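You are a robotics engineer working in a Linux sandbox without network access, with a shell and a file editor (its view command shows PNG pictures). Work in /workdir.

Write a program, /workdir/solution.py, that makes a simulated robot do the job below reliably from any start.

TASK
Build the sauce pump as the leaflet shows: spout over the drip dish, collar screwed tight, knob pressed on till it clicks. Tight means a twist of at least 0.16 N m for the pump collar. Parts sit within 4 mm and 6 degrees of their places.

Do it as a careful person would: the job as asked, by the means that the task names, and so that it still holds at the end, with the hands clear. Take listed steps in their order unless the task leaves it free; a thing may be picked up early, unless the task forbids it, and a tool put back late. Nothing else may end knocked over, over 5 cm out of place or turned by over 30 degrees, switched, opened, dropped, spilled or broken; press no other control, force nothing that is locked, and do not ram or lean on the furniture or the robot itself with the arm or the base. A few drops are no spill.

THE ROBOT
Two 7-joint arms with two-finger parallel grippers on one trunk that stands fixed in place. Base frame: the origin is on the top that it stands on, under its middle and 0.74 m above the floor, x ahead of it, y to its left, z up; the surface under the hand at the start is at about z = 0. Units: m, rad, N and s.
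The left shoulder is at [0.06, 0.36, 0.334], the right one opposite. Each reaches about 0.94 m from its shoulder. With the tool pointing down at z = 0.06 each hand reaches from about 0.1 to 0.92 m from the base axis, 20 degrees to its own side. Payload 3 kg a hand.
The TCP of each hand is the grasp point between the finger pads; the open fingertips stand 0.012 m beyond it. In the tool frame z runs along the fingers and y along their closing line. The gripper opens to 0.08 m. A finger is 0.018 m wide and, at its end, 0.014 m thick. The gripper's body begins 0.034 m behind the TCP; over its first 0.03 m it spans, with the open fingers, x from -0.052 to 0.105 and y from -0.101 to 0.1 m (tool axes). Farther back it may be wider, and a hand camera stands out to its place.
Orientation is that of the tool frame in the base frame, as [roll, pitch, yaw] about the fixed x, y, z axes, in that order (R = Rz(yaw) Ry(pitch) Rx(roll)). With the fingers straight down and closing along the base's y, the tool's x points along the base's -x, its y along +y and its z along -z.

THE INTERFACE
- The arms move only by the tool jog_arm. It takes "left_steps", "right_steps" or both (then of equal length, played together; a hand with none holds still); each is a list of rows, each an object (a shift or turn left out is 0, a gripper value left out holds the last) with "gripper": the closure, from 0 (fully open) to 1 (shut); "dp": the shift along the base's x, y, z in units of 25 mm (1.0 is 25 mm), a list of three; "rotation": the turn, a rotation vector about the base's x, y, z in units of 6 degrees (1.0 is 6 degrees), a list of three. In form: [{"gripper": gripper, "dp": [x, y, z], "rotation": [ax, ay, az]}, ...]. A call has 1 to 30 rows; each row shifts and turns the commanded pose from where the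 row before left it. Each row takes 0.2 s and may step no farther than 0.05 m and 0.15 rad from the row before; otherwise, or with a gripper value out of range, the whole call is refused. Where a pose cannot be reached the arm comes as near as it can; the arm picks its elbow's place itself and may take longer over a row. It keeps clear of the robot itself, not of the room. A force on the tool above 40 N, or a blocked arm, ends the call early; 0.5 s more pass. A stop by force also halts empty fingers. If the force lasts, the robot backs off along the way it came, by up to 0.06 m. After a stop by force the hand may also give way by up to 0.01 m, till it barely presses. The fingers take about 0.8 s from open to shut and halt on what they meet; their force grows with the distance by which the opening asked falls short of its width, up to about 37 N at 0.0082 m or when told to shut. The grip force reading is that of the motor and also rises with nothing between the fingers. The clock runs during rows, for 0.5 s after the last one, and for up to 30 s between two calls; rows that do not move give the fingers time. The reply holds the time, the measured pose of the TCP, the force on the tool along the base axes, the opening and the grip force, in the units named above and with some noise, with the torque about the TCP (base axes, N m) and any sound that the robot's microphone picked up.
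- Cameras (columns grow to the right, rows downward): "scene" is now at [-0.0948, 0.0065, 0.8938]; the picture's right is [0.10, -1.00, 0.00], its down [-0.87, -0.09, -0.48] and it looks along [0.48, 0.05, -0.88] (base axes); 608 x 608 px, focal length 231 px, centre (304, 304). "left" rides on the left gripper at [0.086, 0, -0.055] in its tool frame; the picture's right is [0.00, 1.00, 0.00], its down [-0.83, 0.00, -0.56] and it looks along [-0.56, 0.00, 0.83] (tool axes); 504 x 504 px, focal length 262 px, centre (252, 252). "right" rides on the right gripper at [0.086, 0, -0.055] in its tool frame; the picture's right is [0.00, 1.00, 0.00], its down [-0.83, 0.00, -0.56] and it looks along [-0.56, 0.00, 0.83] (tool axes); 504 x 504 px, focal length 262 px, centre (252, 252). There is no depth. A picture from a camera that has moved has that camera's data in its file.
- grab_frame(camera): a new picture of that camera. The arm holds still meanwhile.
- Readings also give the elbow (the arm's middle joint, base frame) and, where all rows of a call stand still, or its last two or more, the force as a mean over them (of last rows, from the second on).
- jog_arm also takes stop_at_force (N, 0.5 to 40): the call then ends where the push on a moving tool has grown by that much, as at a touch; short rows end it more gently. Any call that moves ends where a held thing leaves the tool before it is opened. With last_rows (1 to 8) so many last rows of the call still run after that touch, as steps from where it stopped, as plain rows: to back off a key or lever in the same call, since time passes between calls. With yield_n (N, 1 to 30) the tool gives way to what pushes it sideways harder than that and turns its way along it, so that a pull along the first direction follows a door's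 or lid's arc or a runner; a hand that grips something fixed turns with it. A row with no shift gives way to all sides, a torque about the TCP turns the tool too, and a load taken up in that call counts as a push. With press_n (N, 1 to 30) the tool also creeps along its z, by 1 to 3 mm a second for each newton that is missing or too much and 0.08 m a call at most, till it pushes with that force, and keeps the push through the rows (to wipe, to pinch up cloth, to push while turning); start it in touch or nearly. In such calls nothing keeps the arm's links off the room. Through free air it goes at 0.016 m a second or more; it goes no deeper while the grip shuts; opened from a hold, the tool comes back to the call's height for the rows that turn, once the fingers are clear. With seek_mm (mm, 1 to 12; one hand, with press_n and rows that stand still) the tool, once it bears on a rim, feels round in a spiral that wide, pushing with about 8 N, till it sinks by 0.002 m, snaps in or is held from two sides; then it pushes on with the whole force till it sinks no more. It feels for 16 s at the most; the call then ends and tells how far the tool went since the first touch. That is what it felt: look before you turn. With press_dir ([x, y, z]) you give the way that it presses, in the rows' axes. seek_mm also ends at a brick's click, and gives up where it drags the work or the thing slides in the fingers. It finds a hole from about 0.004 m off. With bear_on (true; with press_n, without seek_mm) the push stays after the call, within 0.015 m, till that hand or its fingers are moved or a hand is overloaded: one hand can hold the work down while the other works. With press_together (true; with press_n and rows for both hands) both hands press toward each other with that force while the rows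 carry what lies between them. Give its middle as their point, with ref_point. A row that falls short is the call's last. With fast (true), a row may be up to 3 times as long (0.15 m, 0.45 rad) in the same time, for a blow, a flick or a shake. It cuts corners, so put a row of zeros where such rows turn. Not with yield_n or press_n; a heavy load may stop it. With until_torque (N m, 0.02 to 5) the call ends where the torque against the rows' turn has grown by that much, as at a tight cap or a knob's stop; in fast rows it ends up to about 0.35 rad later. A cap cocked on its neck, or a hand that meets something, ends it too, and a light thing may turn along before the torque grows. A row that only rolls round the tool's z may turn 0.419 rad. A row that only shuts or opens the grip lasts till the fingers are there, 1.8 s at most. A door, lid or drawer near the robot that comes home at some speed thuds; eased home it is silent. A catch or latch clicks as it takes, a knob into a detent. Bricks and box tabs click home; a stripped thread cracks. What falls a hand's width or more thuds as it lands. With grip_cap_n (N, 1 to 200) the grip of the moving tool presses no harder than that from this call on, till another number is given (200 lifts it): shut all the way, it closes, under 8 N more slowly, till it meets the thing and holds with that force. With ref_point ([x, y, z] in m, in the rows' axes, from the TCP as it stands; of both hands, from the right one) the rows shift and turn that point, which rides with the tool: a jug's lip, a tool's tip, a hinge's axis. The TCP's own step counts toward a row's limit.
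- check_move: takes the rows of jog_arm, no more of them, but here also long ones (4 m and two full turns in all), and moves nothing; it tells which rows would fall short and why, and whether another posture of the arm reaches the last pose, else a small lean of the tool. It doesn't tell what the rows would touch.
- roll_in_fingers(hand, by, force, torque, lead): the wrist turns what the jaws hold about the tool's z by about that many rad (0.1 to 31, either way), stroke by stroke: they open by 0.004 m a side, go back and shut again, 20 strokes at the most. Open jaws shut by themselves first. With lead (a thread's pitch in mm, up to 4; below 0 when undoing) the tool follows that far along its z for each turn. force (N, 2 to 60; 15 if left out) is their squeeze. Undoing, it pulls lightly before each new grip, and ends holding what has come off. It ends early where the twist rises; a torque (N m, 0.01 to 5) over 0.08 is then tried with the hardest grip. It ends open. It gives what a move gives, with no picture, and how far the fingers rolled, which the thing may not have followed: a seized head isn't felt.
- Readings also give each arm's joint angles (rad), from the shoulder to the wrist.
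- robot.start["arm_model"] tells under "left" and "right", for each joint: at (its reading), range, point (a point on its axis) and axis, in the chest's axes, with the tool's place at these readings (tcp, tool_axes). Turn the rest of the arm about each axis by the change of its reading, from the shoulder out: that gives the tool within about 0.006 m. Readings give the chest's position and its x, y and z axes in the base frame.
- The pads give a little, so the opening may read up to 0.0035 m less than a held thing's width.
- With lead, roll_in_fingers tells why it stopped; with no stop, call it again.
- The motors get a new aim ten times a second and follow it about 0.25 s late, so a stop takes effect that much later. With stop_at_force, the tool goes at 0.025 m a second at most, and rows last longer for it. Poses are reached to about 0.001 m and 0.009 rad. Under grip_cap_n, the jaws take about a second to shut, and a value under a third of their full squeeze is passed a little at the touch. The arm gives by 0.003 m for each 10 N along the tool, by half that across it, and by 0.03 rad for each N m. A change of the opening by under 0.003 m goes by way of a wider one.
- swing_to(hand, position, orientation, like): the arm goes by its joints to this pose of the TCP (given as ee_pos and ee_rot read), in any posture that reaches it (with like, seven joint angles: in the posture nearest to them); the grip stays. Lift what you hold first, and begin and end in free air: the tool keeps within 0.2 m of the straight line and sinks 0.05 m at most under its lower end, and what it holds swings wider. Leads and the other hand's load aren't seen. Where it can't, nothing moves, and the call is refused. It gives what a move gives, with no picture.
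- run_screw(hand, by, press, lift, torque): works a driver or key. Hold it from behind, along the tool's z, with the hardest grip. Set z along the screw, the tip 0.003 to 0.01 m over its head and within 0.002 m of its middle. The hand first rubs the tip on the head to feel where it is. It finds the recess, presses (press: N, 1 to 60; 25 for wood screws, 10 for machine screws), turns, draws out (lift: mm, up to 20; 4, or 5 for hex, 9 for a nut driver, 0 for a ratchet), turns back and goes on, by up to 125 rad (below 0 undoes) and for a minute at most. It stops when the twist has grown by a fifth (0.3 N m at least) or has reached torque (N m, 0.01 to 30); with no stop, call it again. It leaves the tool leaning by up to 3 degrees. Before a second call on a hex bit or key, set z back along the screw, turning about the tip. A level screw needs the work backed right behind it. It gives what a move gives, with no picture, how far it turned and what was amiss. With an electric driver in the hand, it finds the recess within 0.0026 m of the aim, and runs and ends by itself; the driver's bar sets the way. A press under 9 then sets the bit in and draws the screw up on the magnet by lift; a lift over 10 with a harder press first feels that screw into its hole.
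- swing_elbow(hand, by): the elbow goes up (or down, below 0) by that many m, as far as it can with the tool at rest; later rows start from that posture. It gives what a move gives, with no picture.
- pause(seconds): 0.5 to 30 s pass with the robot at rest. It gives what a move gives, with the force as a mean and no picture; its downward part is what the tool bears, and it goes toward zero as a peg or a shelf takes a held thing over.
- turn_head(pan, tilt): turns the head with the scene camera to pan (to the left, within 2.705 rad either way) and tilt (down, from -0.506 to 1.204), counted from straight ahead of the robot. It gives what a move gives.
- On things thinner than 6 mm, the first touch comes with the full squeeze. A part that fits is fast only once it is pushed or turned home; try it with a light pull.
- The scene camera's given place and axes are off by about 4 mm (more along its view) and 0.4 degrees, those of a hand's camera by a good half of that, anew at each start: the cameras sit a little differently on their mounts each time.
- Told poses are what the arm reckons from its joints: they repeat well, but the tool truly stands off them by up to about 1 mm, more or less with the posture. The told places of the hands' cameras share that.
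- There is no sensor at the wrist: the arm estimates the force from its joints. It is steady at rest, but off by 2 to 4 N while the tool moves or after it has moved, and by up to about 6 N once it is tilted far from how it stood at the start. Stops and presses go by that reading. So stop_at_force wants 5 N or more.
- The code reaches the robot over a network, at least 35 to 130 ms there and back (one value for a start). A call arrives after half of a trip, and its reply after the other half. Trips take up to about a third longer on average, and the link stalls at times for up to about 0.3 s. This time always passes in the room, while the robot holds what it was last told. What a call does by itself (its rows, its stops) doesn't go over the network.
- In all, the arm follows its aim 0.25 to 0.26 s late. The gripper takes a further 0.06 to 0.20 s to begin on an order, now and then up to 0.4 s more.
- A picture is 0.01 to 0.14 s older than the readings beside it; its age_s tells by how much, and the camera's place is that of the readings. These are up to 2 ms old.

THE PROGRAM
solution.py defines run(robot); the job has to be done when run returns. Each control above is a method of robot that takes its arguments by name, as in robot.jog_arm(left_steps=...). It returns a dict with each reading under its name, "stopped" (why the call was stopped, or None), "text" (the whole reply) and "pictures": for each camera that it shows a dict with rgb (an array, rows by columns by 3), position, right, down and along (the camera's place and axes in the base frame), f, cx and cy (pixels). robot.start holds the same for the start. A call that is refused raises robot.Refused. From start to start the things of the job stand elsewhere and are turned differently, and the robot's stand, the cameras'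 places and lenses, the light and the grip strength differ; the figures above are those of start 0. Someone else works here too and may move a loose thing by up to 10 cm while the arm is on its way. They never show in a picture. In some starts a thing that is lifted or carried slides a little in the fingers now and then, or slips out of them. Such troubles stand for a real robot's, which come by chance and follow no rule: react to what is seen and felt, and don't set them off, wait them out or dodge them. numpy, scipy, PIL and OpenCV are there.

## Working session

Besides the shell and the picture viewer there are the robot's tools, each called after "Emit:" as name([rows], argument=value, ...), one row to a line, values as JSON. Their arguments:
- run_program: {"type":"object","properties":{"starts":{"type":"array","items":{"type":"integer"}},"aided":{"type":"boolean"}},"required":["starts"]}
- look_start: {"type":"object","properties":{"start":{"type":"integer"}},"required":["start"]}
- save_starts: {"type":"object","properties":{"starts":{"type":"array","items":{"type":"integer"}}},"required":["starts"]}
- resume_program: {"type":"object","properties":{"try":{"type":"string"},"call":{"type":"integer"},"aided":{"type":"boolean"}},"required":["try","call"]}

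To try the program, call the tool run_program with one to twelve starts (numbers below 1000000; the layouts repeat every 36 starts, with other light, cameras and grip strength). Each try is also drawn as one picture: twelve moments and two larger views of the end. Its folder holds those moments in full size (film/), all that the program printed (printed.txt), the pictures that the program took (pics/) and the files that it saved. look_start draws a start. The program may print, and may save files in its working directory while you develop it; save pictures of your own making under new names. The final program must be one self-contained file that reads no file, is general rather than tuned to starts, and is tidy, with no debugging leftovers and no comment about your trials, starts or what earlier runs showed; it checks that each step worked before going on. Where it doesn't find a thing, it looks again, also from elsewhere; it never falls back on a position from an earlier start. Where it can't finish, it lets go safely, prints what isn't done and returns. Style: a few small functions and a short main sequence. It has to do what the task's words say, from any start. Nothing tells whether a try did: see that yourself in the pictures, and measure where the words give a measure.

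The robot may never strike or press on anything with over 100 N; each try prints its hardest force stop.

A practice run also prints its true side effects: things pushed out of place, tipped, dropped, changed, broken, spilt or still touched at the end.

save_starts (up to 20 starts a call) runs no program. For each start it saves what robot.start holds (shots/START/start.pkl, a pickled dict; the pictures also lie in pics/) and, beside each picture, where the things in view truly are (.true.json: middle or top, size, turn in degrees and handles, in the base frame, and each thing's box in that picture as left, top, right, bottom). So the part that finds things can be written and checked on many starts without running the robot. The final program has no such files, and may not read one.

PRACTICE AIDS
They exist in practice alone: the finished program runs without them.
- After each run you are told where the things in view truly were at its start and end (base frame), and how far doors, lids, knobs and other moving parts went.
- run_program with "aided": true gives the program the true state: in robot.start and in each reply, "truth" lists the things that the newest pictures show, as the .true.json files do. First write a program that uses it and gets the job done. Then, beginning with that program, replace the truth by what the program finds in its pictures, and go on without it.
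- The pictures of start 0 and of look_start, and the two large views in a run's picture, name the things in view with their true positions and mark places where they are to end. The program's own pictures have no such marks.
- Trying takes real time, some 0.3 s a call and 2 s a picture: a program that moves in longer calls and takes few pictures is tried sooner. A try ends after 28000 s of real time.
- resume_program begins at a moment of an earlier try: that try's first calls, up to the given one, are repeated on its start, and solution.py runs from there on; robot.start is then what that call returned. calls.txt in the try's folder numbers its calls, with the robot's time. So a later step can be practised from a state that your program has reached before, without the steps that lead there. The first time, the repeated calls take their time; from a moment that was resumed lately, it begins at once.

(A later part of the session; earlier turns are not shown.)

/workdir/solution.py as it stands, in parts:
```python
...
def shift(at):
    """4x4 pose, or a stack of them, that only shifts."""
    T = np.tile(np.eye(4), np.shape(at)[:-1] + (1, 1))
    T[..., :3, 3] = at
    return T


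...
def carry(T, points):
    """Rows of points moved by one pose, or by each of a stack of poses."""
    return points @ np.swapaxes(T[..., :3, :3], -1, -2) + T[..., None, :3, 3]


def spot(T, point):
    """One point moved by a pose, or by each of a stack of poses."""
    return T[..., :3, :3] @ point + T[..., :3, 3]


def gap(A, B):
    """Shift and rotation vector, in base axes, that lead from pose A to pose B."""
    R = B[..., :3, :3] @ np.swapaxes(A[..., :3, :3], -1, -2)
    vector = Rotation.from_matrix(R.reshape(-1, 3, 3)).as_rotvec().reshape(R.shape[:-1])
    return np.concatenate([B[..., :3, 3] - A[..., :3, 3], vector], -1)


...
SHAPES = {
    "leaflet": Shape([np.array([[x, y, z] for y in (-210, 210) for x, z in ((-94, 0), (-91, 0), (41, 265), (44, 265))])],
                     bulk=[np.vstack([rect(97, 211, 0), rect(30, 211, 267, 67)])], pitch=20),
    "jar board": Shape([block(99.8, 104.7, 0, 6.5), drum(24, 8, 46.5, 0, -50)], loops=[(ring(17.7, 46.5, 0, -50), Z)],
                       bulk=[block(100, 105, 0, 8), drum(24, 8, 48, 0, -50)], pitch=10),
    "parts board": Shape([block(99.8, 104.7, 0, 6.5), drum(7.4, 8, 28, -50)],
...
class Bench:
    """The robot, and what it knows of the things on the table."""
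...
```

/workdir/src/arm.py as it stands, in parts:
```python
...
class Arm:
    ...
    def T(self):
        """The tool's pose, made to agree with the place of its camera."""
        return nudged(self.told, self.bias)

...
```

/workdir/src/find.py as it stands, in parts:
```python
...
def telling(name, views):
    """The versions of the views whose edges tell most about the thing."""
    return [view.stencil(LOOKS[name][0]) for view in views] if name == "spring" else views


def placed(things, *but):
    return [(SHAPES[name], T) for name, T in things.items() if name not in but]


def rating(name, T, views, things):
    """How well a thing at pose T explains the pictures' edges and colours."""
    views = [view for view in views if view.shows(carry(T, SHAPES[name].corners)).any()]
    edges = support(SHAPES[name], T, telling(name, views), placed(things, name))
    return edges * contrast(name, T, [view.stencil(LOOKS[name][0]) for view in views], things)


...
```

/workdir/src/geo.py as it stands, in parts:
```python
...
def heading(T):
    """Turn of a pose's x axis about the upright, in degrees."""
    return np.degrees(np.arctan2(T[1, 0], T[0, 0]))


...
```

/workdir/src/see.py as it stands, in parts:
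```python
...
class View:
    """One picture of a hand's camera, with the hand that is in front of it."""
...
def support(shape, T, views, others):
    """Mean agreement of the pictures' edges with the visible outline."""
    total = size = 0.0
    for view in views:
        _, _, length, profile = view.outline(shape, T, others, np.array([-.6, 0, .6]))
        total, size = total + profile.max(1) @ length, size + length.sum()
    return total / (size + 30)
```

```bash
cd /workdir; cat src/arm.py src/bench.py src/plan.py
```

```text
# ---------------------------------------------------------------- arms

REST = np.array([0, -.3, 0, 2.2, 0, 1.2, 0])
SWEEP = np.array([.6, .6, .5, .5, .3, .35, .2])
BOUNDS = np.array([[-.35, -.66, 0], [.66, .72, 1.2]])


class Arm:
    """One arm: its kinematics, its rough form as balls, and its present state."""

    def __init__(self, hand, start):
        model, chest = start["arm_model"][hand], np.array(start["chest position"])
        self.hand, self.zero, self.load, self.mount = hand, np.array(model["at"]), None, np.eye(4)
        self.bias = np.zeros(6)
        self.low, self.high = np.array(model["range"]).T
        self.axes, self.points = unit(np.array(model["axis"])), np.array(model["point"]) + chest
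        self.tool = frame(model["tcp"] + chest, model["tool_axes"])
        self.twists = np.zeros((7, 4, 4))
        self.twists[:, :3, :3] = np.cross(np.eye(3), self.axes[:, None])
        self.twists[:, :3, 3] = np.cross(self.points, self.axes)
        (shoulder, _, upper, elbow, wrist, _, flange), axes = self.points, self.axes
        fore = axes[4] * ((elbow - wrist) @ axes[4])
        balls = [(0, shoulder + s * axes[1], .075) for s in (-.06, .06)]
        balls += [(2, shoulder + s * (upper - shoulder), .07) for s in (.35, .6, .85)]
        balls += [(3, elbow + s * axes[3], .068) for s in (-.05, .05)]
        balls += [(4, wrist + s * fore, .062) for s in (.8, .6, .4)]
        balls += [(4, wrist + a * fore + s * axes[5], r) for a, r in ((.22, .055), (0, .062)) for s in (-.065, .065)]
        balls += [(5, flange - s * self.tool[:3, 2], .055) for s in (.09, .14)]
        self.ball_links, self.ball_points, self.radii = map(np.array, zip(*balls))
        self.note(start)

    def note(self, reply):
        read = lambda key: np.array(reply[f"{self.hand}_{key}"])
        self.q, self.opening = read("joint angles"), float(read("grip_width"))
        self.told = shift(read("ee_pos")) @ turn(Rotation.from_euler("xyz", read("ee_rot")).as_rotvec())

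    @property
    def T(self):
        """The tool's pose, made to agree with the place of its camera."""
        return nudged(self.told, self.bias)

    def shape(self):
        return gripper(2 * round(500 * self.opening))

    def links(self, q):
        a = (q - self.zero)[..., None, None]
        steps = np.eye(4) + np.sin(a) * self.twists + (1 - np.cos(a)) * (self.twists @ self.twists)
        return np.stack(list(accumulate(np.moveaxis(steps, -3, 0), np.matmul)), -3)

    def form(self, q):
        """Tool poses and ball centres in these postures."""
        links = self.links(q)
        own = links[..., self.ball_links, :3, :]
        return links[..., -1, :, :] @ self.tool, (own[..., :3] * self.ball_points[:, None]).sum(-1) + own[..., 3]

    def strain(self, q):
        """How awkward postures are, joint by joint."""
        limits = np.exp((self.low - q) / .2) + np.exp((q - self.high) / .2)
        return 2 * limits + np.array([.1, .05, .1, 0, .1, .03, .02]) * (q - REST) ** 2

    def solve(self, goals, q, easing=0, rounds=8):
        """Postures that reach the goals, found from postures q, and which of them do reach."""
        for i in range(easing + rounds):
            links = self.links(q)
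            tool = links[:, -1] @ self.tool
            axes = (links[..., :3, :3] * self.axes[:, None]).sum(-1)
            points = (links[..., :3, :3] * self.points[:, None]).sum(-1) + links[..., :3, 3]
            J = np.concatenate([np.cross(axes, tool[:, None, :3, 3] - points), .3 * axes], -1)
            miss = gap(tool, goals) * [1, 1, 1, .3, .3, .3]
            ease = np.clip((self.strain(q - .01) - self.strain(q + .01)) * 8, -.3, .3) * (i < easing)
            left = miss - (J * ease[..., None]).sum(1)
            step = ease + (J @ np.linalg.solve(J.transpose(0, 2, 1) @ J + 2e-4 * np.eye(6), left[..., None]))[..., 0]
            q = np.clip(q + step / np.maximum(1, 2 * np.abs(step).max(1, keepdims=True)), self.low + .05, self.high - .05)
        return q, norm(miss, axis=1) < 5e-4


def tool_room(hand, load, tools, obstacles):
    """Free room round a hand, and the load in it, at each tool pose."""
    room = np.full(tools.shape[:-2], np.inf)
    for shape, poses in [(hand, tools)] + ([(SHAPES[load.name], tools @ load.pose)] if load else []):
        room = np.min([room, shape.lowest(poses)] + [shape.room(poses, *thing) for thing in obstacles], 0)
    return room


def arm_room(arm, q, hand, load, other, other_q, obstacles):
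    """Free room round the arm, and between its hand and the robot, in each posture."""
    tools, centres = arm.form(q)
    other_tool, other_centres = other.form(other_q)
    rooms = [np.minimum(centres - BOUNDS[0], BOUNDS[1] - centres).min(-1) - arm.radii]
    rooms += [shape.distance(carry(inv(T), centres), .12) - arm.radii
              for shape, T in [*obstacles, (other.shape(), other_tool)]]
    rooms += [TRUNK.distance(centres[..., 5:, :], .12) - arm.radii[5:] - .005]
    rooms += [(norm(centres[..., None, :] - other_centres, axis=-1) - other.radii).min(-1) - arm.radii - .015]
    rooms += [(norm(centres[..., -6:, None, :] - centres[..., None, :3, :], axis=-1) - arm.radii[:3]).min(-1) - .06]
    near = np.concatenate([centres[..., :7, :], np.broadcast_to(other_centres, centres.shape)], -2)
    for shape, poses in [(hand, tools)] + ([(SHAPES[load.name], tools @ load.pose)] if load else []):
        corners = carry(poses, shape.corners)[..., :2]
        rooms += [np.minimum(corners - BOUNDS[0, :2], BOUNDS[1, :2] - corners).min(-1)]
        rooms += [shape.distance(carry(inv(poses), near), .12) - np.r_[arm.radii[:7], other.radii + .015]]
        rooms += [shape.room(poses, other.shape(), other_tool)[..., None] - .02]
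        rooms += [shape.room(poses, TRUNK, np.eye(4))[..., None]]
    return np.concatenate(rooms, -1).min(-1)


# ---------------------------------------------------------------- moving

PARK = np.array([0, -.6, 0, 1.9, 0, 1.6, 0])
SEEDS = REST + np.array([[0, 0, 0, 0, 0, 0, -1.8], [0, 0, 0, 0, 0, 0, .8], [-1.2, -.5, 1.2, .4, 0, 0, -1],
                         [1.2, -.5, -1.2, .4, 0, 0, -1], [-.6, .6, .3, .3, 1.6, 0, 0], [.6, .6, -.3, .3, -1.6, 0, 0]])


class Bench:
    """The robot, and what it knows of the things on the table."""

    def __init__(self, robot):
        self.robot, self.things, self.built, self.empty, self.heard, self.mishaps = robot, {}, [], [], "", 0
        self.arms = [Arm(hand, robot.start) for hand in ("left", "right")]

    def call(self, control, **arguments):
        reply = getattr(self.robot, control)(**arguments)
        for arm in self.arms:
            arm.note(reply)
        self.heard += "".join(line for line in reply["text"].splitlines() if line.startswith("heard"))
        return reply

    def look(self, arm):
        view = View(self.robot.grab_frame(camera=arm.hand)["pictures"][arm.hand], arm)
        arm.bias = gap(arm.told, view.tool)
        return view

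    def other(self, arm):
        return self.arms[arm is self.arms[0]]

    def obstacles(self, *but):
        return placed(self.things, *but)

    def room(self, arm, q):
        """Free room round the arm as it is now, in each of these postures."""
        hand, obstacles, other = arm.shape(), self.obstacles(), self.other(arm)
        return np.minimum(tool_room(hand, arm.load, arm.form(q)[0], obstacles),
                          arm_room(arm, q, hand, arm.load, other, other.q, obstacles))

    def postures(self, arm, paths, load=None):
        """For each path of tool poses: the easiest free postures along it, and their cost."""
        seeds = np.tile(SEEDS, (len(paths), 1))
        paths = np.repeat(paths, len(SEEDS), 0)
        way = paths[:, 0, :2, 3] - .2 * paths[:, 0, :2, 2] - arm.points[0, :2]
        seeds[:, 0] += np.arctan2(way[:, 1], way[:, 0]) * arm.axes[0, 2]
        q, ok = arm.solve(paths[:, 0], seeds, easing=22)
        track, cost = np.repeat(q[:, None], paths.shape[1], 1), np.full(len(q), np.inf)
        for i in range(1, paths.shape[1]):
            track[ok, i], reached = arm.solve(paths[ok, i], track[ok, i - 1])
            ok[ok] = reached & (np.abs(track[ok, i] - track[ok, i - 1]).max(1) < .7)
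        room = arm_room(arm, track[ok], gripper(60), load, self.other(arm), PARK, self.obstacles()).min(1)
        cost[ok] = np.where(room > .003, arm.strain(track[ok]).sum(2).max(1) + .01 / (room + .002), np.inf)
        best = cost.reshape(-1, len(SEEDS)).argmin(1) + np.arange(0, len(q), len(SEEDS))
        return track[best], cost[best]

    def open_way(self, arm, a, b):
        """Is the way between two postures free, and one that swing_to takes as it is?"""
        length = norm((b - a) * SWEEP)
        s = np.linspace(0, 1, 3 + int(length / .012))
        q = a + s[:, None] * (b - a)
        for part in (np.r_[0:len(s) - 1:5, -1], slice(None)):
            room = self.room(arm, q[part])
            need = np.minimum(room[0] + .05 * length * s[part], room[-1] + .05 * length * (1 - s[part]))
            if (room < np.minimum(.022, need) - .002).any():
                return False
        return True

    def waypoints(self, arm, ends, spread):
        """Free postures round the two ends of a move, and between them and the parked one."""
        q = np.repeat(ends, 70, 0)
        steps = RANDOM.normal([.4, 0, .8, 0, 0, 0], [.5, .5, .4, 1, 1, 2], (140, 6)) * RANDOM.uniform(.02, .25, (140, 1))
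        near, _ = arm.solve(nudged(arm.form(q)[0], steps), q + RANDOM.normal(0, spread / 3, q.shape), rounds=10)
        far = RANDOM.dirichlet([.6] * 3, 70) @ np.vstack([ends, PARK]) + RANDOM.normal(0, spread, (70, 7))
        nodes = np.clip(np.vstack([near, far, PARK]), arm.low + .1, arm.high - .1)
        return nodes[self.room(arm, nodes) > .012]

    def route(self, arm, goal):
        """Postures that lead round everything from the present one to the goal."""
        ends = np.array([arm.q, goal])
        if self.open_way(arm, *ends):
            return ends
        for spread in (.2, .4, .7, 1):
            nodes = np.vstack([ends, self.waypoints(arm, ends, spread)])
            cost = .08 + norm((nodes[:, None] - nodes) * SWEEP, axis=2) ** 2
            free = lru_cache(None)(lambda a, b: self.open_way(arm, nodes[a], nodes[b]))
            for _ in range(250):
                far, before = dijkstra(cost, indices=1, return_predecessors=True)
                way = [0]
                while way[-1] > 1 or len(way) == 1:
                    way.append(before[way[-1]])
                if way[-1] < 0:
                    break
                shut = next((pair for pair in zip(way, way[1:]) if not free(*pair)), None)
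                if not shut:
                    short = [0]
                    while short[-1] != 1:
                        short.append(next(k for k in way[::-1] if free(short[-1], k)))
                    return nodes[short]
                cost[shut] = cost[shut[::-1]] = 0
        raise Trouble(f"no free way for the {arm.hand} arm")

    def swing(self, arm, a, b):
        """Go from posture a to posture b, in halves where the tool would stray from the straight line."""
        path = arm.form(np.linspace(a, b, 9))[0]
        at = path[:, :3, 3]
        if norm(at - np.linspace(at[0], at[-1], 9), axis=1).max() > .13 or at[:, 2].min() < at[[0, -1], 2].min() - .03:
            self.swing(arm, a, (a + b) / 2)
            return self.swing(arm, (a + b) / 2, b)
        T = path[-1]
        try:
            reply = self.call("swing_to", hand=arm.hand, position=T[:3, 3].tolist(), like=b.tolist(),
                              orientation=Rotation.from_matrix(T[:3, :3]).as_euler("xyz").tolist())
        except self.robot.Refused as refusal:
            raise Trouble(f"the {arm.hand} arm's move was refused: {refusal}")
        if reply["stopped"]:
            raise Trouble(f"the {arm.hand} arm was stopped: {reply['stopped']}")

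    def travel(self, arm, goal):
        if np.abs(goal - arm.q).max() > .01:
            way = self.route(arm, goal)
            for a, b in zip(way, way[1:]):
                self.swing(arm, a, b)

    def jog(self, arm, rows, **options):
        return self.call("jog_arm", **{arm.hand + "_steps": rows}, **options)

    def glide(self, arm, T, pace=.02, **options):
        """Move the tool straight to pose T; tells whether something stopped it."""
        step = gap(arm.T, T)
        n = min(30, 1 + int(max(norm(step[:3]) / pace, norm(step[3:]) / .1)))
        row = {"dp": (step[:3] / n / .025).tolist(), "rotation": (np.degrees(step[3:]) / n / 6).tolist()}
        return self.jog(arm, [row] * n, **options)["stopped"]

    def grip(self, arm, opening, force=200):
        self.jog(arm, [{"gripper": float(np.clip(1 - opening / .08, 0, 1))}], grip_cap_n=force)


# ---------------------------------------------------------------- planning

Grip = namedtuple("Grip", "name pose width")  # a part's pose in the tool frame, and its width there in mm
Grasp = namedtuple("Grasp", "tool grip opening cost")
ROUND, TILTS = np.arange(0, 360, 15), np.arange(-180, 180, 15)
GRIPS = {  # grip point and width in mm, turns of the closing line about the part's axis, cost
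    "jar": [((0, 0, 104), 58, (0, 180), 0)] + [((x, 0, 105), 3, (90, 270), 2) for x in (-58, 58)],
    "body": [((0, 0, 130), 35, ROUND, 0)],
    "ball": [((0, 0, 8), 16, ROUND, 0)],
    "spring": [((0, 0, 65), 26, ROUND, 0)],
    "plunger": [((0, 0, 82), 12, ROUND, 0), ((0, 0, 72), 12, ROUND, .3)],
    "collar": [((0, 0, 16.5), 46, ROUND, 0), ((0, 0, 10), 46, ROUND, .2)],
    "knob": [((0, 0, 20), 38, ROUND, 0)],
}


def backed(tools, distances, way=None):
    """Each tool pose drawn back by the distances, along its own axis or along a way in base axes."""
    steps = np.array(distances)[:, None]
    return tools[:, None] @ shift(-Z * steps) if way is None else shift(way * steps) @ tools[:, None]


def free_grasps(bench, tools, width):
    """For each tool pose: the least rise and widest opening that let the hand come in freely, and their cost."""
    left = np.arange(len(tools))
    for extra, rise in ((e, r) for e in (18, 10) for r in (0, .002, .004, .006, .008, .01)):
        tried, hand = shift(Z * rise) @ tools[left], gripper(min(80, width + extra))
        room = tool_room(hand, None, tried, bench.obstacles())
        free = room > .0015
        room[free] = tool_room(hand, None, backed(tried[free], [.005, .012, .022, .035, .05, .07]), bench.obstacles()).min(1)
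        free &= room > .003
        for k in np.flatnonzero(free):
            yield left[k], tried[k], min(80, width + extra), 40 * rise + 4 / extra + .003 / room[k]
        left = left[~free]


def grasps(bench, name):
    """The ways to take hold of a part where it is."""
    ends = [np.eye(4), spin(X, 180) @ shift(-.075 * Z)] if name == "spring" else [np.eye(4)]
    for P, (point, width, turns, cost) in ((bench.things[name] @ end, grip) for end in ends for grip in GRIPS[name]):
        level = np.degrees(np.arctan2(P[2, 1], P[2, 0])) if turns is ROUND else 0
        phi, theta = (a.ravel() for a in np.meshgrid(np.add(turns, level), TILTS))
        tools = P @ shift(np.divide(point, 1000)) @ spin(Z, phi) @ spin(Y, theta) @ DOWN @ shift(-.0025 * Z)
        costs = cost + np.sin(np.radians(theta) / 2) ** 2 * 3 + (theta > 15) * .5 + 1 + tools[:, 2, 2] + 2 * np.abs(tools[:, 2, 1])
        keep = np.flatnonzero((tools[:, 2, 2] < -.45) & (np.abs(tools[:, 2, 1]) < .45))
        for k, tool, opening, price in free_grasps(bench, tools[keep], width):
            yield Grasp(tool, Grip(name, inv(tool) @ P, width), opening, costs[keep[k]] + price + RANDOM.random() * bench.mishaps)


def set_down(bench, arm, grip, goals, rise):
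    """The cheapest way to lower a held part onto one of the goal poses: its cost, that goal and the posture above it."""
    tools = goals @ inv(grip.pose)
    paths = np.concatenate([backed(tools, [rise, rise / 2, 0], Z), backed(tools, [.035, .07])], 1)
    keep = np.flatnonzero(tools[:, 2, 2] < .05)
    keep = keep[tool_room(gripper(min(80, grip.width + 10)), None, paths[keep], bench.obstacles(grip.name)).min(1) > .0004]
    keep = keep[tool_room(gripper(grip.width), grip, paths[keep, 0], bench.obstacles(grip.name)) > .005][:48]
    if not len(keep):
        return np.inf, None, None
    track, cost = bench.postures(arm, paths[keep], grip)
    return cost.min(), goals[keep[cost.argmin()]], track[cost.argmin(), 0]


def choose(bench, name, goals, rise):
    """The cheapest arm, grasp and posture with which a part can also be set down at a goal, or None."""
    found = [g for g in grasps(bench, name) if ((goals @ inv(g.grip.pose))[:, 2, 2] < .05).any()]
    tools, options = np.array([g.tool for g in found]).reshape(-1, 4, 4), []
    paths = np.concatenate([backed(tools, [0, .035, .07]), backed(tools, [.03, .06], Z)], 1)
    for arm in bench.arms if found else ():
        track, cost = bench.postures(arm, paths)
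        options += [(c + g.cost, arm, g, q[2]) for c, g, q in zip(cost, found, track) if c < np.inf]
    least, best = np.inf, None
    for cost, arm, grasp, posture in sorted(options, key=lambda option: option[0]):
        if cost + .4 > least:
            break
        cost += set_down(bench, arm, grasp.grip, goals, rise)[0]
        if cost < least:
            least, best = cost, (arm, grasp, posture)
    return best


def clearings(bench, name, tilt):
    """Poses just over free parts of the table, in which a part leans by that many degrees."""
    shape = SHAPES[name]
    places = np.mgrid[.14:.54:.02, -.42:.44:.02, 0:1].T.reshape(-1, 3)
    around = [*bench.obstacles(name), (TRUNK, np.eye(4))]
    room = np.min([s.distance(carry(inv(T), places + z * Z), .2) for s, T in around for z in (.004, .05)], 0)
    merit, chosen = np.minimum(room, .09) - .05 * norm(places - [.35, 0, 0], axis=1), []
    while len(chosen) < 3:
        chosen.append(places[merit.argmax()])
        merit[norm(places - chosen[-1], axis=1) < .08] = -1
    attitudes = spin(X, tilt) @ spin(Z, ROUND if tilt else ONE) @ shift(-shape.middle)
    attitudes = shift(Z * (.0005 - shape.lowest(attitudes))[:, None]) @ attitudes
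    poses = (shift(np.array(chosen))[:, None, None] @ spin(Z, ROUND[::2])[:, None] @ attitudes).reshape(-1, 4, 4)
    return poses[np.min([shape.room(poses, *thing) for thing in around], 0) > .008]
```

```bash
cd /workdir; cat src/job.py
```

```text
# ---------------------------------------------------------------- looking round

VANTAGES = [((.42, .25, .36), 120, 15), ((.33, -.08, .34), 80, 10), ((.25, .18, .36), 0, 30), ((.33, .44, .34), -80, 15)]


def park(bench):
    for arm in sorted(bench.arms, key=lambda arm: -norm(arm.q - PARK)):
        bench.travel(arm, PARK)


def survey(bench, wander):
    """Pictures of the whole table from both hands, from the usual vantages or from others."""
    views = []
    if bench.things:
        park(bench)
    bench.things["unseen"] = np.eye(4)
    try:
        park(bench)
        for arm, side in zip(bench.arms, (1, -1)):
            bench.grip(arm, .08)
            for eye, azimuth, lean in VANTAGES:
                eye = np.multiply(eye, [1, side, 1]) + wander * RANDOM.uniform(-1, 1, (8, 3)) * [.1, .1, .02]
                attitude = spin(Z, side * azimuth + wander * RANDOM.uniform(-70, 70, 8)) @ spin(Y, lean) @ DOWN
                track, cost = bench.postures(arm, (shift(eye) @ attitude @ shift(-LENS[:3, 3]))[:, None])
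                if cost.min() < np.inf:
                    bench.travel(arm, track[cost.argmin(), 0])
                    views.append(bench.look(arm))
            bench.travel(arm, PARK)
    finally:
        del bench.things["unseen"]
    return views


def take_stock(bench, needed):
    """Find what stands on the table, looking again from elsewhere until the stand and the needed part are found."""
    views, things = [], bench.things
    for wander in (0, 1, 1):
        views += survey(bench, wander or bench.mishaps > 1)
        names = [name for name in LOOKS if name not in bench.built and (name in PARTS or name not in things)]
        for name in names:
            things.pop(name, None)
        for name in names:
            misled = lambda T: sum(n == name and norm(T[:3, 3] - at) < .015 for n, at in bench.empty)
            found = sorted(search(name, views, things), key=misled)
            if found:
                things[name] = found[0]
            if found and name == "stand":
                calibrate(bench.arms, views, things)
        if needed in things and "stand" in things:
            return
    raise Trouble(f"the {needed if 'stand' in things else 'stand'} can't be found")


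def sight(bench, name, views):
    """Fit a loose part afresh from close by; one that isn't there any more is forgotten."""
    old = bench.things.pop(name)
    T = refit(name, old, views, bench.things, (.003, .003, .0007, .03, .03, .08), (.008, .008, .002, .1, .1, .2))
    if rating(name, T, views, bench.things) < LOOKS[name][2] * 1.1:
        bench.empty.append((name, old[:3, 3]))
        raise Trouble(f"the {name} isn't where it was")
    bench.things[name] = rested(name, T, bench.things) if name == "ball" else T


def sight_built(bench, name, views):
    """Fit the stand, or a part that is built in, afresh from close by."""
    lean = .02 if name == "plunger" else .004
    bench.things[name] = refit(name, bench.things[name], views, bench.things, (.002, .002, .001, lean, lean, .03),
                               (.003, .003, .002, 2 * lean, 2 * lean, .05), hub=0 * X)


def sight_load(bench, arm):
    """See how the part sits in the fingers; gives the view."""
    view, (name, pose, width) = bench.look(arm), arm.load
    T = refit(name, arm.T @ pose, [view], bench.things, (.001, .0007, .001, .01, .02, .03),
              (.004, .0007, .005, .015, .15, .04), arm.T, inv(pose)[:3, 3])
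    if arm.opening < .004 and (width > 4 or support(SHAPES[name], T, [view], []) < .25):
        arm.load = None
        raise Trouble(f"the {name} has slipped out of the fingers")
    arm.load = arm.load._replace(pose=inv(arm.T) @ T)
    view.screens.append((SHAPES[name], T))
    return view


# ---------------------------------------------------------------- handling

LEANS = (0, 60, 75, 90)


def move(bench, arm, T, force=15):
    """Glide through what should be free air."""
    stopped = bench.glide(arm, T, stop_at_force=force)
    if stopped:
        raise Trouble(f"the {arm.hand} hand was {stopped}")


def let_go(bench, arm):
    """Open the fingers a little and draw back."""
    bench.grip(arm, arm.opening + .011)
    arm.load = None
    bench.glide(arm, arm.T @ shift(-.07 * Z), stop_at_force=20)


def approach(bench, name, goals, rise):
    """Bring an open hand in front of a part; gives the arm and the grasp, or None if no grasp serves the goals."""
    for _ in range(4):
        plan = choose(bench, name, goals, rise)
        if not plan:
            return None
        (arm, grasp, posture), before = plan, bench.things[name]
        bench.travel(bench.other(arm), PARK)
        bench.grip(arm, grasp.opening / 1000)
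        bench.travel(arm, posture)
        sight(bench, name, [bench.look(arm)])
        tool = bench.things[name] @ inv(before) @ grasp.tool
        if norm(gap(grasp.tool, tool) / [.004, .004, .004, .08, .08, .08]) < 1:
            tool = shift(Z * max(0, .0012 - gripper(grasp.opening).lowest(tool))) @ tool
            return arm, grasp._replace(tool=tool)
    raise Trouble(f"the {name} doesn't keep its place")


def pick(bench, name, goals, rise):
    """Take up a part so that it can go to one of the goals; gives the arm, or None if no grasp serves them."""
    arm, grasp = approach(bench, name, goals, rise) or (None, None)
    if arm:
        move(bench, arm, grasp.tool @ shift(-.055 * Z))
        bench.glide(arm, grasp.tool, stop_at_force=10)
        if norm(gap(arm.T, grasp.tool)[:3]) > .003:
            raise Trouble(f"the hand is blocked on its way to the {name}")
        bench.grip(arm, 0, 12 if name == "spring" else 200)
        if not -5 < 1000 * arm.opening - grasp.grip.width < 3:
            raise Trouble(f"the fingers missed the {name}")
        arm.load, way = grasp.grip, gap(bench.things.pop(name), goals[0])
        sight_load(bench, arm)
        move(bench, arm, shift(Z * (way[2] + rise if norm(way[:2]) < .02 else .06)) @ arm.T, 25)
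    return arm


def hover(bench, arm, goals, rise):
    """Carry the held part above the handiest of the goal poses; gives that goal."""
    sight_load(bench, arm)
    cost, goal, posture = set_down(bench, arm, arm.load, goals, rise)
    if cost == np.inf:
        raise Trouble(f"the {arm.load.name} can't be set down as it is held")
    bench.travel(arm, posture)
    return goal


def put_aside(bench, arm):
    """Set the held part on a free piece of the table, as upright as its grip allows."""
    name = arm.load.name
    options = (clearings(bench, name, tilt) for tilt in LEANS)
    goals = next((goals for goals in options if set_down(bench, arm, arm.load, goals, .05)[0] < np.inf), np.zeros((0, 4, 4)))
    goal = hover(bench, arm, goals, .05)
    sight_load(bench, arm)
    move(bench, arm, shift(.03 * Z) @ goal @ inv(arm.load.pose))
    bench.glide(arm, shift(-.001 * Z) @ goal @ inv(arm.load.pose), stop_at_force=6)
    let_go(bench, arm)
    if goal[2, 2] > .99:
        bench.things[name] = goal


def rearrange(bench, name):
    """Lay a part down more upright or in a handier place."""
    lean = np.degrees(np.arccos(np.clip(bench.things[name][2, 2], -1, 1)))
    for tilt in LEANS:
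        arm = (tilt == 0 or tilt < lean - 20) and pick(bench, name, clearings(bench, name, tilt), .05)
        if arm:
            return put_aside(bench, arm)
    del bench.things[name]
    raise Trouble(f"no hand can take hold of the {name}")


# ---------------------------------------------------------------- building

Seat = namedtuple("Seat", "stages release rest turns")
SEATS = {  # heights in mm over the stand's foot: where a part is lined up with what, is let go, and comes to rest
    "stand": Seat([], 0, 0, ONE),
    "jar": Seat([("stand", 125), ("stand", 107)], 15, 15, (0, 180)),
    "body": Seat([("jar", 150), ("jar", 43)], 27, 27, ONE),
    "ball": Seat([("body", 195), ("body", 178)], 171, 30, ROUND),
    "spring": Seat([("body", 190), ("body", 173)], 118, 35, ROUND),
    "plunger": Seat([("body", 190), ("body", 173)], 110, 110, ROUND),
    "collar": Seat([("plunger", 236), ("plunger", 219), ("body", 173)], 162, 162, ROUND),
    "knob": Seat([("plunger", 236), ("plunger", 219)], 202, 202, ROUND),
}


def seat(bench, host, height, turns=0):
    """Upright poses at that height in line with the top of the host."""
    T, top = bench.things[host], SHAPES[host].corners[:, 2].max()
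    at = spot(T, top * Z) + Z * ((height - SEATS[host].rest) / 1000 - top)
    return shift(at) @ spin(Z, heading(T) + np.array(turns))


def targets(bench, name):
    """The poses in which a part may be let go, and how far above them it is first lined up."""
    stages, release, _, turns = SEATS[name]
    return seat(bench, stages[-1][0], release, turns), (stages[0][1] - release) / 1000


def line_up(bench, arm, host, height):
    """The tool pose that holds the part over its host at that height."""
    tools = seat(bench, host, height, SEATS[arm.load.name].turns) @ inv(arm.load.pose)
    return tools[norm(gap(arm.T, tools)[:, 3:], axis=1).argmin()]


def lower(bench, arm, T, feel):
    """Lower the tool to pose T, if asked feeling round a rim in the way; tells whether it got there."""
    bench.glide(arm, shift(-.001 * Z) @ T, stop_at_force=8)
    if feel and arm.T[2, 3] > T[2, 3] + .0025:
        bench.jog(arm, [{}] * 2, press_n=8, press_dir=[0, 0, -1], seek_mm=4)
        bench.glide(arm, shift(Z * (T[2, 3] - arm.T[2, 3] - .001)) @ arm.T, stop_at_force=8)
    return arm.T[2, 3] < T[2, 3] + .0025


def descend(bench, arm, feel):
    """Bring the held part from above into its seat, looking again at each stage; tells whether it got there."""
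    (stages, release, _, _), views = SEATS[arm.load.name], []
    for (host, height), (_, below) in zip(stages, stages[1:] + [(None, release)]):
        views.append(sight_load(bench, arm))
        sight_built(bench, host, views)
        T = line_up(bench, arm, host, height)
        if norm(gap(arm.T, T)[3:]) > .25:
            return False
        move(bench, arm, T)
        if not lower(bench, arm, line_up(bench, arm, host, below), feel):
            return False
    return True


def clicked(bench, arm):
    """Press the knob on; tells whether its click was heard."""
    bench.jog(arm, [{}] * 5, press_n=10, press_dir=[0, 0, -1])
    return "snap" in bench.heard or "click" in bench.heard


def insert(bench, arm):
    """Put the held part into its seat, drawing it back and lining it up anew where it doesn't go in."""
    name = arm.load.name
    for attempt in range(4):
        hover(bench, arm, *targets(bench, name))
        bench.heard = ""
        if descend(bench, arm, attempt > 0) and (name != "knob" or clicked(bench, arm)):
            return
        move(bench, arm, shift(Z * (SEATS[name].stages[0][1] / 1000 - (arm.T @ arm.load.pose)[2, 3])) @ arm.T, 25)
    raise Trouble(f"the {name} doesn't go in")


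def confirm(bench, arm, name, height):
    """See that a part that was let go sits in its place."""
    place = bench.things[name] = seat(bench, SEATS[name].stages[-1][0], height)
    if name in ("ball", "spring"):
        return
    view = bench.look(arm)
    sight_built(bench, name, [view])
    if support(SHAPES[name], bench.things[name], [view], bench.obstacles(name)) < .2:
        del bench.things[name]
        raise Trouble(f"the {name} isn't seen in its place")
    off = gap(place, bench.things[name])
    if norm(off[:3]) > .004 or norm(off[3:]) > .1:
        raise Trouble(f"the {name} sits {1000 * norm(off[:3]):.0f} mm and {np.degrees(norm(off[3:])):.0f} degrees off its place")


def install(bench, name):
    """Find a part, take it up and build it in, laying it down in between where that is the only way."""
    for _ in range(4):
        if name not in bench.things or "stand" not in bench.things:
            take_stock(bench, name)
        arm = pick(bench, name, *targets(bench, name))
        if arm:
            insert(bench, arm)
            let_go(bench, arm)
            return confirm(bench, arm, name, SEATS[name].rest)
        rearrange(bench, name)
    raise Trouble(f"the {name} can't be held so that it goes in")


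def straddle(bench):
    """Bring an open, upright hand down round the collar as far as the plunger's rod allows; gives the arm."""
    above = lambda: seat(bench, "body", 181, ROUND) @ DOWN
    plans = [(arm, *bench.postures(arm, backed(above(), [0, .035, .07]))) for arm in bench.arms]
    arm, track, cost = min(plans, key=lambda plan: plan[2].min() - .2 * norm(plan[0].q - PARK))
    if cost.min() == np.inf:
        raise Trouble("no hand reaches the collar from above")
    bench.travel(bench.other(arm), PARK)
    bench.grip(arm, .058)
    bench.travel(arm, track[cost.argmin(), -1])
    for height in (.045, .005):
        sight_built(bench, "body", [bench.look(arm)])
        T = above()[norm(gap(arm.T, above())[:, 3:], axis=1).argmin()]
        move(bench, arm, shift(Z * max(height, arm.T[2, 3] - T[2, 3] - .01)) @ T)
        move(bench, arm, shift(Z * height) @ T)
    bench.glide(arm, shift(-.005 * Z) @ T, pace=.001, stop_at_force=5)
    move(bench, arm, shift(.0005 * Z) @ arm.T)
    return arm


def roll(bench, arm, angle, pace, **options):
    """Turn the tool about its own axis; gives how far it turned and whether it was stopped."""
    before, n = arm.q[6], min(30, 1 + int(abs(angle) / pace))
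    rows = [{"rotation": (arm.told[:3, 2] * np.degrees(angle) / n / 6).tolist()}] * n
    stopped = bench.jog(arm, rows, **options)["stopped"]
    return arm.q[6] - before, stopped


def screw(bench, arm, angle):
    """Turn the collar by strokes, at most by that angle; gives how far it went and whether the twist rose."""
    first, last = (arm.low[6] + .45, arm.high[6] - .45)[::1 if angle > 0 else -1]
    turned = 0
    while abs(turned) < abs(angle):
        bench.grip(arm, .056)
        roll(bench, arm, first - arm.q[6], .4)
        bench.grip(arm, 0)
        if not .041 < arm.opening < .049:
            raise Trouble("the fingers missed the collar")
        part, stopped = roll(bench, arm, last - arm.q[6], .2, until_torque=.2 if angle > 0 else .8)
        turned += part
        if stopped:
            return turned, True
    return turned, False


def tighten(bench, name):
    """Screw the collar down until the twist has risen well over what is asked; one that binds early is undone."""
    arm = straddle(bench)
    turned, tight = screw(bench, arm, 11 * np.pi)
    if tight:
        bench.grip(arm, .056)
        roll(bench, arm, min(0, arm.high[6] - 1.2 - arm.q[6]), .4)
        bench.grip(arm, 0)
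        tight = "torque" in str(roll(bench, arm, .7, .04, until_torque=.3)[1])
    let_go(bench, arm)
    if not tight:
        raise Trouble("the collar doesn't get tight")
    try:
        confirm(bench, arm, name, 154)
    except Trouble:
        bench.things[name] = seat(bench, "body", 162)
        screw(bench, straddle(bench), -turned)
        raise


# ---------------------------------------------------------------- the job

def recover(bench):
    """After a mishap: put down what is held and draw the hands out of the clutter."""
    for arm in bench.arms:
        try:
            if arm.load:
                put_aside(bench, arm)
        except Trouble:
            if arm.load:
                bench.glide(arm, shift(-Z * (tool_room(arm.shape(), arm.load, arm.T[None], [])[0] + .001)) @ arm.T, stop_at_force=6)
        if arm.load or bench.room(arm, arm.q[None]) < .015:
            let_go(bench, arm)


def persist(bench, step, name):
    """Try a step until it has worked."""
    for bench.mishaps in range(8):
        try:
            return step(bench, name)
        except Trouble as trouble:
            print(f"Mishap: {trouble}.")
            recover(bench)
    raise Trouble(f"could not {step.__name__} the {name}")


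def raise_hands(bench):
    rows = {f"{arm.hand}_steps": [{"dp": [0, 0, (.4 - arm.T[2, 3]) / .025 / 6]}] * 6 for arm in bench.arms}
    bench.call("jog_arm", **rows)


def run(robot):
    bench = Bench(robot)
    steps = [(install, name) for name in PARTS[:-1]] + [(tighten, "collar"), (install, "knob")]
    raise_hands(bench)
    try:
        while steps:
            persist(bench, *steps[0])
            bench.built.append(steps.pop(0)[1])
        park(bench)
    except Trouble as trouble:
        print(f"Stopped: {trouble}. Not done: " + (", ".join(f"{step.__name__} {name}" for step, name in steps) or "parking the arms"))
```

```bash
cd /workdir; cat dev2.py ev2.py diag.py show.py; python3 -c "
import json
d=json.load(open('shots/7/pics/000_scene.true.json'))
print(json.dumps(d)[:3500])"; ls runs | tail -20
```

```text
import pickle,json,glob,time,sys,os
for f in os.environ.get('SRC','geo shape things see find arm bench plan job').split(): exec(compile(open(f'/workdir/src/{f}.py').read(),f+'.py','exec'))
np.set_printoptions(precision=4,suppress=True,linewidth=160)
class Fake:
    class Refused(Exception): pass
    def __init__(s,i): s.start=pickle.load(open(f'/workdir/shots/{i}/start.pkl','rb'))
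class Cam:
    def __init__(s,hand): s.hand=hand; s.mount=np.eye(4); s.opening=.08
NAMES={'pump stand':'stand','sauce jar':'jar','pump body':'body','valve ball':'ball','pump spring':'spring','pump plunger':'plunger','pump collar':'collar','pump knob':'knob','pump leaflet':'leaflet','pump parts board':'parts board','pump jar board':'jar board','press base':'press'}
def surveyed(i): return pickle.load(open(glob.glob(f'/workdir/runs/00[6-9]_start{i}/survey.pkl')[0],'rb'))
def truth(i):
    t={NAMES[x['name']]:x for x in json.load(open(f'/workdir/shots/{i}/pics/000_scene.true.json'))['things']}
    for c,p,r in surveyed(i):
        for x in (r or {}).get('truth',[]): t.setdefault(NAMES.get(x['name'],x['name']),x)
    return t
def sviews(i,cams=None):
    cams=cams or {h:Cam(h) for h in('left','right')}
    return [View(p,cams[c]) for c,p,r in surveyed(i)[1:9]],cams
def draw(v,items,s=3,box=None,col=(255,0,255)):
    im=cv2.resize(v.rgb[...,::-1].astype(np.uint8),None,fx=s,fy=s,interpolation=cv2.INTER_CUBIC)
    for sh,T in items:
        p,n,l,_=v.outline(sh,T,[o for o in items if o[0] is not sh],np.zeros(1))
        for (x,y),(a,b) in zip(v.pixels(p)*s-.5,n):
            cv2.line(im,(int((x-2*b)*16),int((y+2*a)*16)),(int((x+2*b)*16),int((y-2*a)*16)),col,1,cv2.LINE_AA,4)
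    if box is not None:
        c,w=box; c=v.pixels(np.array(c)[None])[0]*s
        im=cv2.getRectSubPix(im,(w,w),tuple(map(float,c)))
    return im[::-1,::-1].copy()
def grid(I,n,path='/workdir/v/a.png'):
    I=list(I)
    while len(I)%n: I.append(I[0]*0)
    cv2.imwrite(path,np.vstack([np.hstack(I[k:k+n]) for k in range(0,len(I),n)]))
# offline planner test on the fitted worlds with a teleporting robot
import os; os.environ['OMP_NUM_THREADS']=os.environ['OPENBLAS_NUM_THREADS']='1'
exec(open('dev2.py').read()); cv2.setNumThreads(1)
NS=[0]
def swing(self,arm,a,b): arm.q=b; arm.told=arm.form(b)[0]; NS[0]+=1
Bench.swing=swing
def tele(arm,T): q,ok=arm.solve(T[None],arm.q[None],rounds=15); arm.q=q[0]; arm.told=T; return ok[0]
def deg(c): return round(float(np.degrees(np.arccos(np.clip(c,-1,1)))))
for i in map(int,sys.argv[1:]):
    b=Bench(Fake(i)); W,M=pickle.load(open(f'fits/{i}.pkl','rb')); out=[]; t0=time.time()
    for a in b.arms: tele(a,shift(Z*(.4-a.T[2,3]))@a.T)
    b.look=lambda arm: 1; b.grip=lambda arm,o,f=0: setattr(arm,'opening',min(o,.08))
    NS[0]=0; V=survey(b,0); out.append(f'views {len(V)} sw {NS[0]} {time.time()-t0:.0f}s')
    b.things.update({n:rested(n,T,W) for n,T in W.items()})
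    for n in PARTS:
        t1=time.time(); NS[0]=0
        try:
            for rep in range(3):
                goals,rise=targets(b,n); plan=choose(b,n,goals,rise); relay=False
                if not plan:
                    lean=deg(b.things[n][2,2]); relay=True
                    for tilt in LEANS:
                        if tilt==0 or tilt<lean-20:
                            goals,rise=clearings(b,n,tilt),.05; plan=choose(b,n,goals,rise)
                            if plan: break
                    out.append(f'{n}:RELAY{lean}>{tilt if plan else None}')
                    if not plan: break
                a,g,q=plan; b.travel(b.other(a),PARK); a.opening=g.opening/1000; b.travel(a,q); tele(a,g.tool); a.opening=g.grip.width/1000
                a.load=g.grip; del b.things[n]; tele(a,shift(.06*Z)@a.T)
                c,goal,q2=set_down(b,a,a.load,goals,rise); b.travel(a,q2); T=goal@inv(g.grip.pose); tele(a,T); a.load=None; a.opening+=.01; tele(a,T@shift(-.07*Z))
                out.append(f"{n[:2]}:{a.hand[0]} {deg(-g.tool[2,2])}>{deg(-T[2,2])*int(np.sign(T[2,0]+1e-6))} c{g.cost:.1f}+{c:.1f} s{NS[0]}"+(f' {time.time()-t1:.0f}s' if time.time()-t1>8 else ''))
                if not relay: break
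                b.things[n]=goal; out.append(str(goal[:2,3].round(2)))
        except Trouble as e: out.append(f'{n}:TROUBLE {e} {a.hand} load={bool(a.load)} from {a.q.round(1)} to {(q2 if a.load else q).round(1)} rooms {b.room(a,np.array([a.q,q2 if a.load else q]))}'); [swing(b,a,0,PARK) for a in b.arms]; [setattr(a,'load',None) for a in b.arms]
        b.things[n]=seat(b,SEATS[n].stages[-1][0],SEATS[n].rest)
    print(i,f'{time.time()-t0:.0f}s',' | '.join(out),flush=True)
exec(open('ev2.py').read().split('for i in map')[0])
def world(i,n):
    b=Bench(Fake(i)); W,M=pickle.load(open(f'fits/{i}.pkl','rb')); b.things.update({m:rested(m,T,W) for m,T in W.items()})
    for m in PARTS[:PARTS.index(n)]: b.things[m]=seat(b,SEATS[m].stages[-1][0],SEATS[m].rest)
    for a in b.arms: swing(b,a,0,PARK)
    return b
def why(b,arm,q,hand=None,load=None,k=3):
    hand=hand or arm.shape(); load=load or arm.load; other=b.other(arm); q=q[None]
    tools,c=arm.form(q); ot,oc=other.form(other.q); R={}
    def put(n,v): v=np.ravel(v); R[f'{n}[{v.argmin()}]']=v.min()
    put('ball-bounds',np.minimum(c-BOUNDS[0],BOUNDS[1]-c).min(-1)-arm.radii)
    for n,T in b.things.items(): put('ball-'+n,SHAPES[n].distance(carry(inv(T),c),.12)-arm.radii)
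    put('ball-ohand',other.shape().distance(carry(inv(ot),c),.12)-arm.radii)
    put('ball-trunk',TRUNK.distance(c[...,5:,:],.12)-arm.radii[5:]-.005)
    put('ball-oball',(norm(c[...,None,:]-oc,axis=-1)-other.radii).min(-1)-arm.radii-.015)
    put('ball-self',(norm(c[...,-6:,None,:]-c[...,None,:3,:],axis=-1)-arm.radii[:3]).min(-1)-.06)
    near=np.concatenate([c[...,:7,:],np.broadcast_to(oc,c.shape)],-2)
    for w,sh,P in [('hand',hand,tools)]+([('load',SHAPES[load.name],tools@load.pose)] if load else []):
        co=carry(P,sh.corners)[...,:2]; put(w+'-bounds',np.minimum(co-BOUNDS[0,:2],BOUNDS[1,:2]-co).min(-1).min())
        put(w+'-balls',sh.distance(carry(inv(P),near),.12)-np.r_[arm.radii[:7],other.radii+.015])
        put(w+'-ohand',sh.room(P,other.shape(),ot)-.02); put(w+'-trunk',sh.room(P,TRUNK,np.eye(4))); put(w+'-floor',sh.lowest(P))
        for n,T in b.things.items(): put(w+'-'+n,sh.room(P,SHAPES[n],T))
    return ' '.join(f'{n} {v*1000:.0f}' for n,v in sorted(R.items(),key=lambda x:x[1])[:k])
def topmap(b,extra=[],c=(.33,0),s=640,w=.9):
    im=np.full((s,s,3),235,np.uint8); px=lambda p:np.int32(np.stack([s/2-(p[:,1]-c[1])*s/w,s/2-(p[:,0]-c[0])*s/w],1))
    items=[(SHAPES[n],T,n) for n,T in b.things.items()]+[(TRUNK,np.eye(4),'')]
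    for sh,T,n in sorted(items,key=lambda x:carry(x[1],x[0].corners)[:,2].max()*(x[2] not in PARTS)+(x[2] in PARTS)):
        for p in sorted((carry(T,p) for p in sh.pieces),key=lambda p:p[:,2].max()):
            g=int(220-min(p[:,2].max(),.2)*700); col=(g,g,255) if n in PARTS else (g,g,g)
            cv2.fillConvexPoly(im,cv2.convexHull(px(p)),col); cv2.polylines(im,[cv2.convexHull(px(p))],True,(60,60,60))
    for sh,T in extra:
        for p in sh.pieces: cv2.polylines(im,[cv2.convexHull(px(carry(T,p)))],True,(0,140,0))
    return im
exec(open('dev2.py').read())
I=[]
for a in sys.argv[1:]:
    i,n,*k=a.split(':'); i=int(i); k=int(k[0]) if k else 0
    W,M=pickle.load(open(f'fits/{i}.pkl','rb')); V,cams=sviews(i); s,T=pickle.load(open(f'fits/c{i}.pkl','rb'))[n][k]
    for h in M: cams[h].mount=M[h]
    oth=[(SHAPES[m],P) for m,P in W.items() if m!=n]; c=spot(T,SHAPES[n].middle)
    vs=sorted([v for v in V if v.shows(c[None],oth)[0]],key=lambda v:norm(v.T[:3,3]-c)); print(a,round(s,2),c.round(3),len(vs))
    z=min(3,.08/SHAPES[n].radius)
    for v in (vs+vs+[V[0]]*2)[:2]: I.append(draw(v,[(SHAPES[n],T)],z,(c,150)))
    I.append(draw((vs+V)[0].stencil(LOOKS[n][0]),[],z,(c,150)).astype(np.uint8))
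grid(I,9)
{"time_s": 0.0, "things": [{"name": "pump stand", "centre": [0.313, 0.085, 0.05], "size": [0.14, 0.2, 0.1], "yaw": -88.0, "tilt": 0, "foot_top_z": [0.0, 0.1], "box": [268, 283, 309, 345]}, {"name": "sauce jar", "centre": [0.409, 0.386, 0.066], "size": [0.058, 0.12, 0.115], "yaw": 88.0, "tilt": 0, "foot_top_z": [0.008, 0.123], "box": [192, 260, 224, 304]}, {"name": "pump body", "centre": [0.311, 0.24, 0.078], "size": [0.058, 0.166, 0.14], "yaw": -90.0, "tilt": 0, "foot_top_z": [0.008, 0.148], "box": [231, 281, 255, 324]}, {"name": "valve ball", "centre": [0.399, -0.032, 0.008], "size": [0.016, 0.016, 0.016], "yaw": -126.0, "tilt": 0, "foot_top_z": [0.0, 0.016]}, {"name": "pump spring", "centre": [0.411, -0.126, 0.046], "size": [0.026, 0.026, 0.075], "yaw": 99.0, "tilt": 0, "foot_top_z": [0.008, 0.083], "box": [344, 285, 354, 301]}, {"name": "pump plunger", "centre": [0.181, -0.273, 0.052], "size": [0.028, 0.028, 0.104], "yaw": 146.0, "tilt": 0, "foot_top_z": [0.0, 0.104], "box": [386, 350, 401, 364]}, {"name": "pump collar", "centre": [0.137, -0.205, 0.009], "size": [0.046, 0.046, 0.018], "yaw": -14.0, "tilt": 0, "foot_top_z": [0.0, 0.018], "box": [364, 363, 380, 379]}, {"name": "pump knob", "centre": [0.37, -0.204, 0.023], "size": [0.038, 0.038, 0.029], "yaw": -59.0, "tilt": 0, "foot_top_z": [0.008, 0.037], "box": [364, 301, 375, 312]}, {"name": "pump leaflet", "centre": [0.592, 0.115, 0.133], "size": [0.42, 0.193, 0.265], "yaw": -93.0, "tilt": 0, "foot_top_z": [0.0, 0.265], "box": [228, 197, 349, 282]}, {"name": "pump jar board", "centre": [0.332, 0.29, 0.024], "size": [0.21, 0.2, 0.048], "yaw": -90.0, "tilt": 0, "foot_top_z": [0.0, 0.048], "box": [202, 286, 267, 337]}, {"name": "pump parts board", "centre": [0.351, -0.195, 0.014], "size": [0.21, 0.2, 0.028],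 "yaw": -95.0, "tilt": 0, "foot_top_z": [0.0, 0.028], "box": [335, 287, 395, 343]}, {"name": "press base", "centre": [0.432, -0.49, 0.051], "size": [0.24, 0.1, 0.102], "yaw": -90.0, "tilt": 0, "foot_top_z": [0.0, 0.102], "box": [409, 284, 485, 313]}]}
008_start25
008_start26
009_start27
009_start28
009_start29
009_start30
009_start31
009_start32
009_start33
009_start34
009_start35
010_start7
011_start7
012_start7
013_start7
014_start7
015_start7
016_start7
017_start7
018_start7
```

```bash
cd /workdir; df -h . | tail -1; du -sh runs; cat > dbg.py <<'EOF'


# ================================================================ DEV ONLY
import pickle, time, traceback
np.set_printoptions(precision=4, suppress=True, linewidth=160)
NAMES = {'pump stand':'stand','sauce jar':'jar','pump body':'body','valve ball':'ball','pump spring':'spring','pump plunger':'plunger','pump collar':'collar','pump knob':'knob','pump leaflet':'leaflet','press base':'press'}
LOG, ST = [], {'truth': {}, 't': 0, 'n': 0, 'pics': []}
def say(*a): print(f"[{ST['n']:3d} {ST['t']:6.1f}]", *a, flush=True)
def _truth(r):
    if r.get('truth'):
        ST['truth'] = {NAMES.get(x['name'], x['name']): x for x in r['truth']}
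_call = Bench.call
def call(self, control, **k):
    ST['n'] += 1
    r = _call(self, control, **k); ST['t'] = r.get('t', ST['t'])
    rows = k.get('left_steps') or k.get('right_steps') or []
    d = np.sum([x.get('dp', [0, 0, 0]) for x in rows], 0) * 25 if rows else ''
    hand = 'L' if 'left_steps' in k or k.get('hand') == 'left' else 'R'; a = self.arms[hand == 'R']
    opts = {x: y for x, y in k.items() if 'steps' not in x and x not in ('position', 'orientation', 'like', 'hand')}
    heard = [l for l in r['text'].splitlines() if l.startswith('heard')]
    say('   ', hand, control, len(rows) or '', np.round(d, 1) if rows else '', rows[0].get('gripper', '') if rows else '', opts or '', '->', (a.T[:3, 3] * 1000).round(1), f'w{a.opening*1000:.1f}', 'F', np.round(r[a.hand + '_ft_force'], 1), r['stopped'] or '', heard or '')
    return r
Bench.call = call
def look(self, arm):
    ST['n'] += 1
    r = self.robot.grab_frame(camera=arm.hand); _truth(r); p = r['pictures'][arm.hand]
    view = View(p, arm); arm.bias = gap(arm.told, view.tool); view.idx = len(ST['pics'])
    ST['pics'].append(dict({k: v for k, v in p.items() if k != 'rgb'}, png=cv2.imencode('.png', p['rgb'])[1], hand=arm.hand, opening=arm.opening, truth=ST['truth'], told=arm.told, call=ST['n']))
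    return view
Bench.look = look
def versus(name, T):
    x = ST['truth'].get(name)
    if not x or T is None: return ''
    c = carry(T, SHAPES[name].corners); mid = spot(T, SHAPES[name].middle)
    return f"| err {((mid - x['centre']) * 1000).round(1)} tilt {np.degrees(np.arccos(np.clip(T[2,2],-1,1))):.1f}/{x['tilt']} yaw {heading(T):.0f}/{x['yaw']}"
_refit = refit
def refit(name, T, views, things, tight, loose, axes=np.eye(4), hub=None):
    P = _refit(name, T, views, things, tight, loose, axes, hub); g = gap(T @ shift(SHAPES[name].middle), P @ shift(SHAPES[name].middle))
    LOG.append(dict(kind=traceback.extract_stack()[-2].name, name=name, T=T, P=P, views=[(v.idx, v.arm.mount, [(n, S) for (s, S) in v.screens[1:] for n in SHAPES if SHAPES[n] is s]) for v in views], things=dict(things), tight=tight, loose=loose, axes=axes, hub=hub))
    say(f"#{len(LOG)-1}", LOG[-1]['kind'], name, 'moved', (g[:3] * 1000).round(1), np.degrees(g[3:]).round(1), f"sup {support(SHAPES[name], P, telling(name, views), placed(things, name)):.2f} rat {rating(name, P, views, things):.2f}", versus(name, P))
    return P
_search = search
def search(name, views, things):
    f = _search(name, views, things); say('search', name, len(f), f[0][:3, 3] if f else '', versus(name, f[0]) if f else ''); return f
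_choose = choose
def choose(bench, name, goals, rise):
    t0 = time.process_time(); p = _choose(bench, name, goals, rise)
    say('choose', name, f'{time.process_time()-t0:.1f}s', p and (p[0].hand, 'axis', p[1].tool[:3, 2].round(2), 'open', p[1].opening, round(p[1].cost, 2))); return p
_persist = persist
def persist(bench, step, name):
    say('=====', step.__name__, name); ST['bench'] = bench
    try: return _persist(bench, step, name)
    finally: ST.setdefault('states', []).append((ST['n'], step.__name__, name, dict(bench.things), [a.mount for a in bench.arms]))
_run = run
def run(robot):
    _truth(robot.start)
    try: _run(robot)
    except Exception: traceback.print_exc(); print(traceback.format_exc())
    finally:
        say('END cpu', round(time.process_time())); pickle.dump((LOG, ST['pics'], ST.get('states')), open('log.pkl', 'wb'))
EOF
cat > build.sh <<'EOF'
#!/bin/bash
cd /workdir; cat src/{geo,shape,things,see,find,arm,bench,plan,job}.py "$@" > solution.py; python3 -c "import ast;ast.parse(open('/workdir/solution.py').read())"; wc -l solution.py
EOF
chmod +x build.sh; ./build.sh dbg.py
```

```text
/dev/vda        252G  2.2G   79G   3% /
677M	runs
1365 solution.py
```

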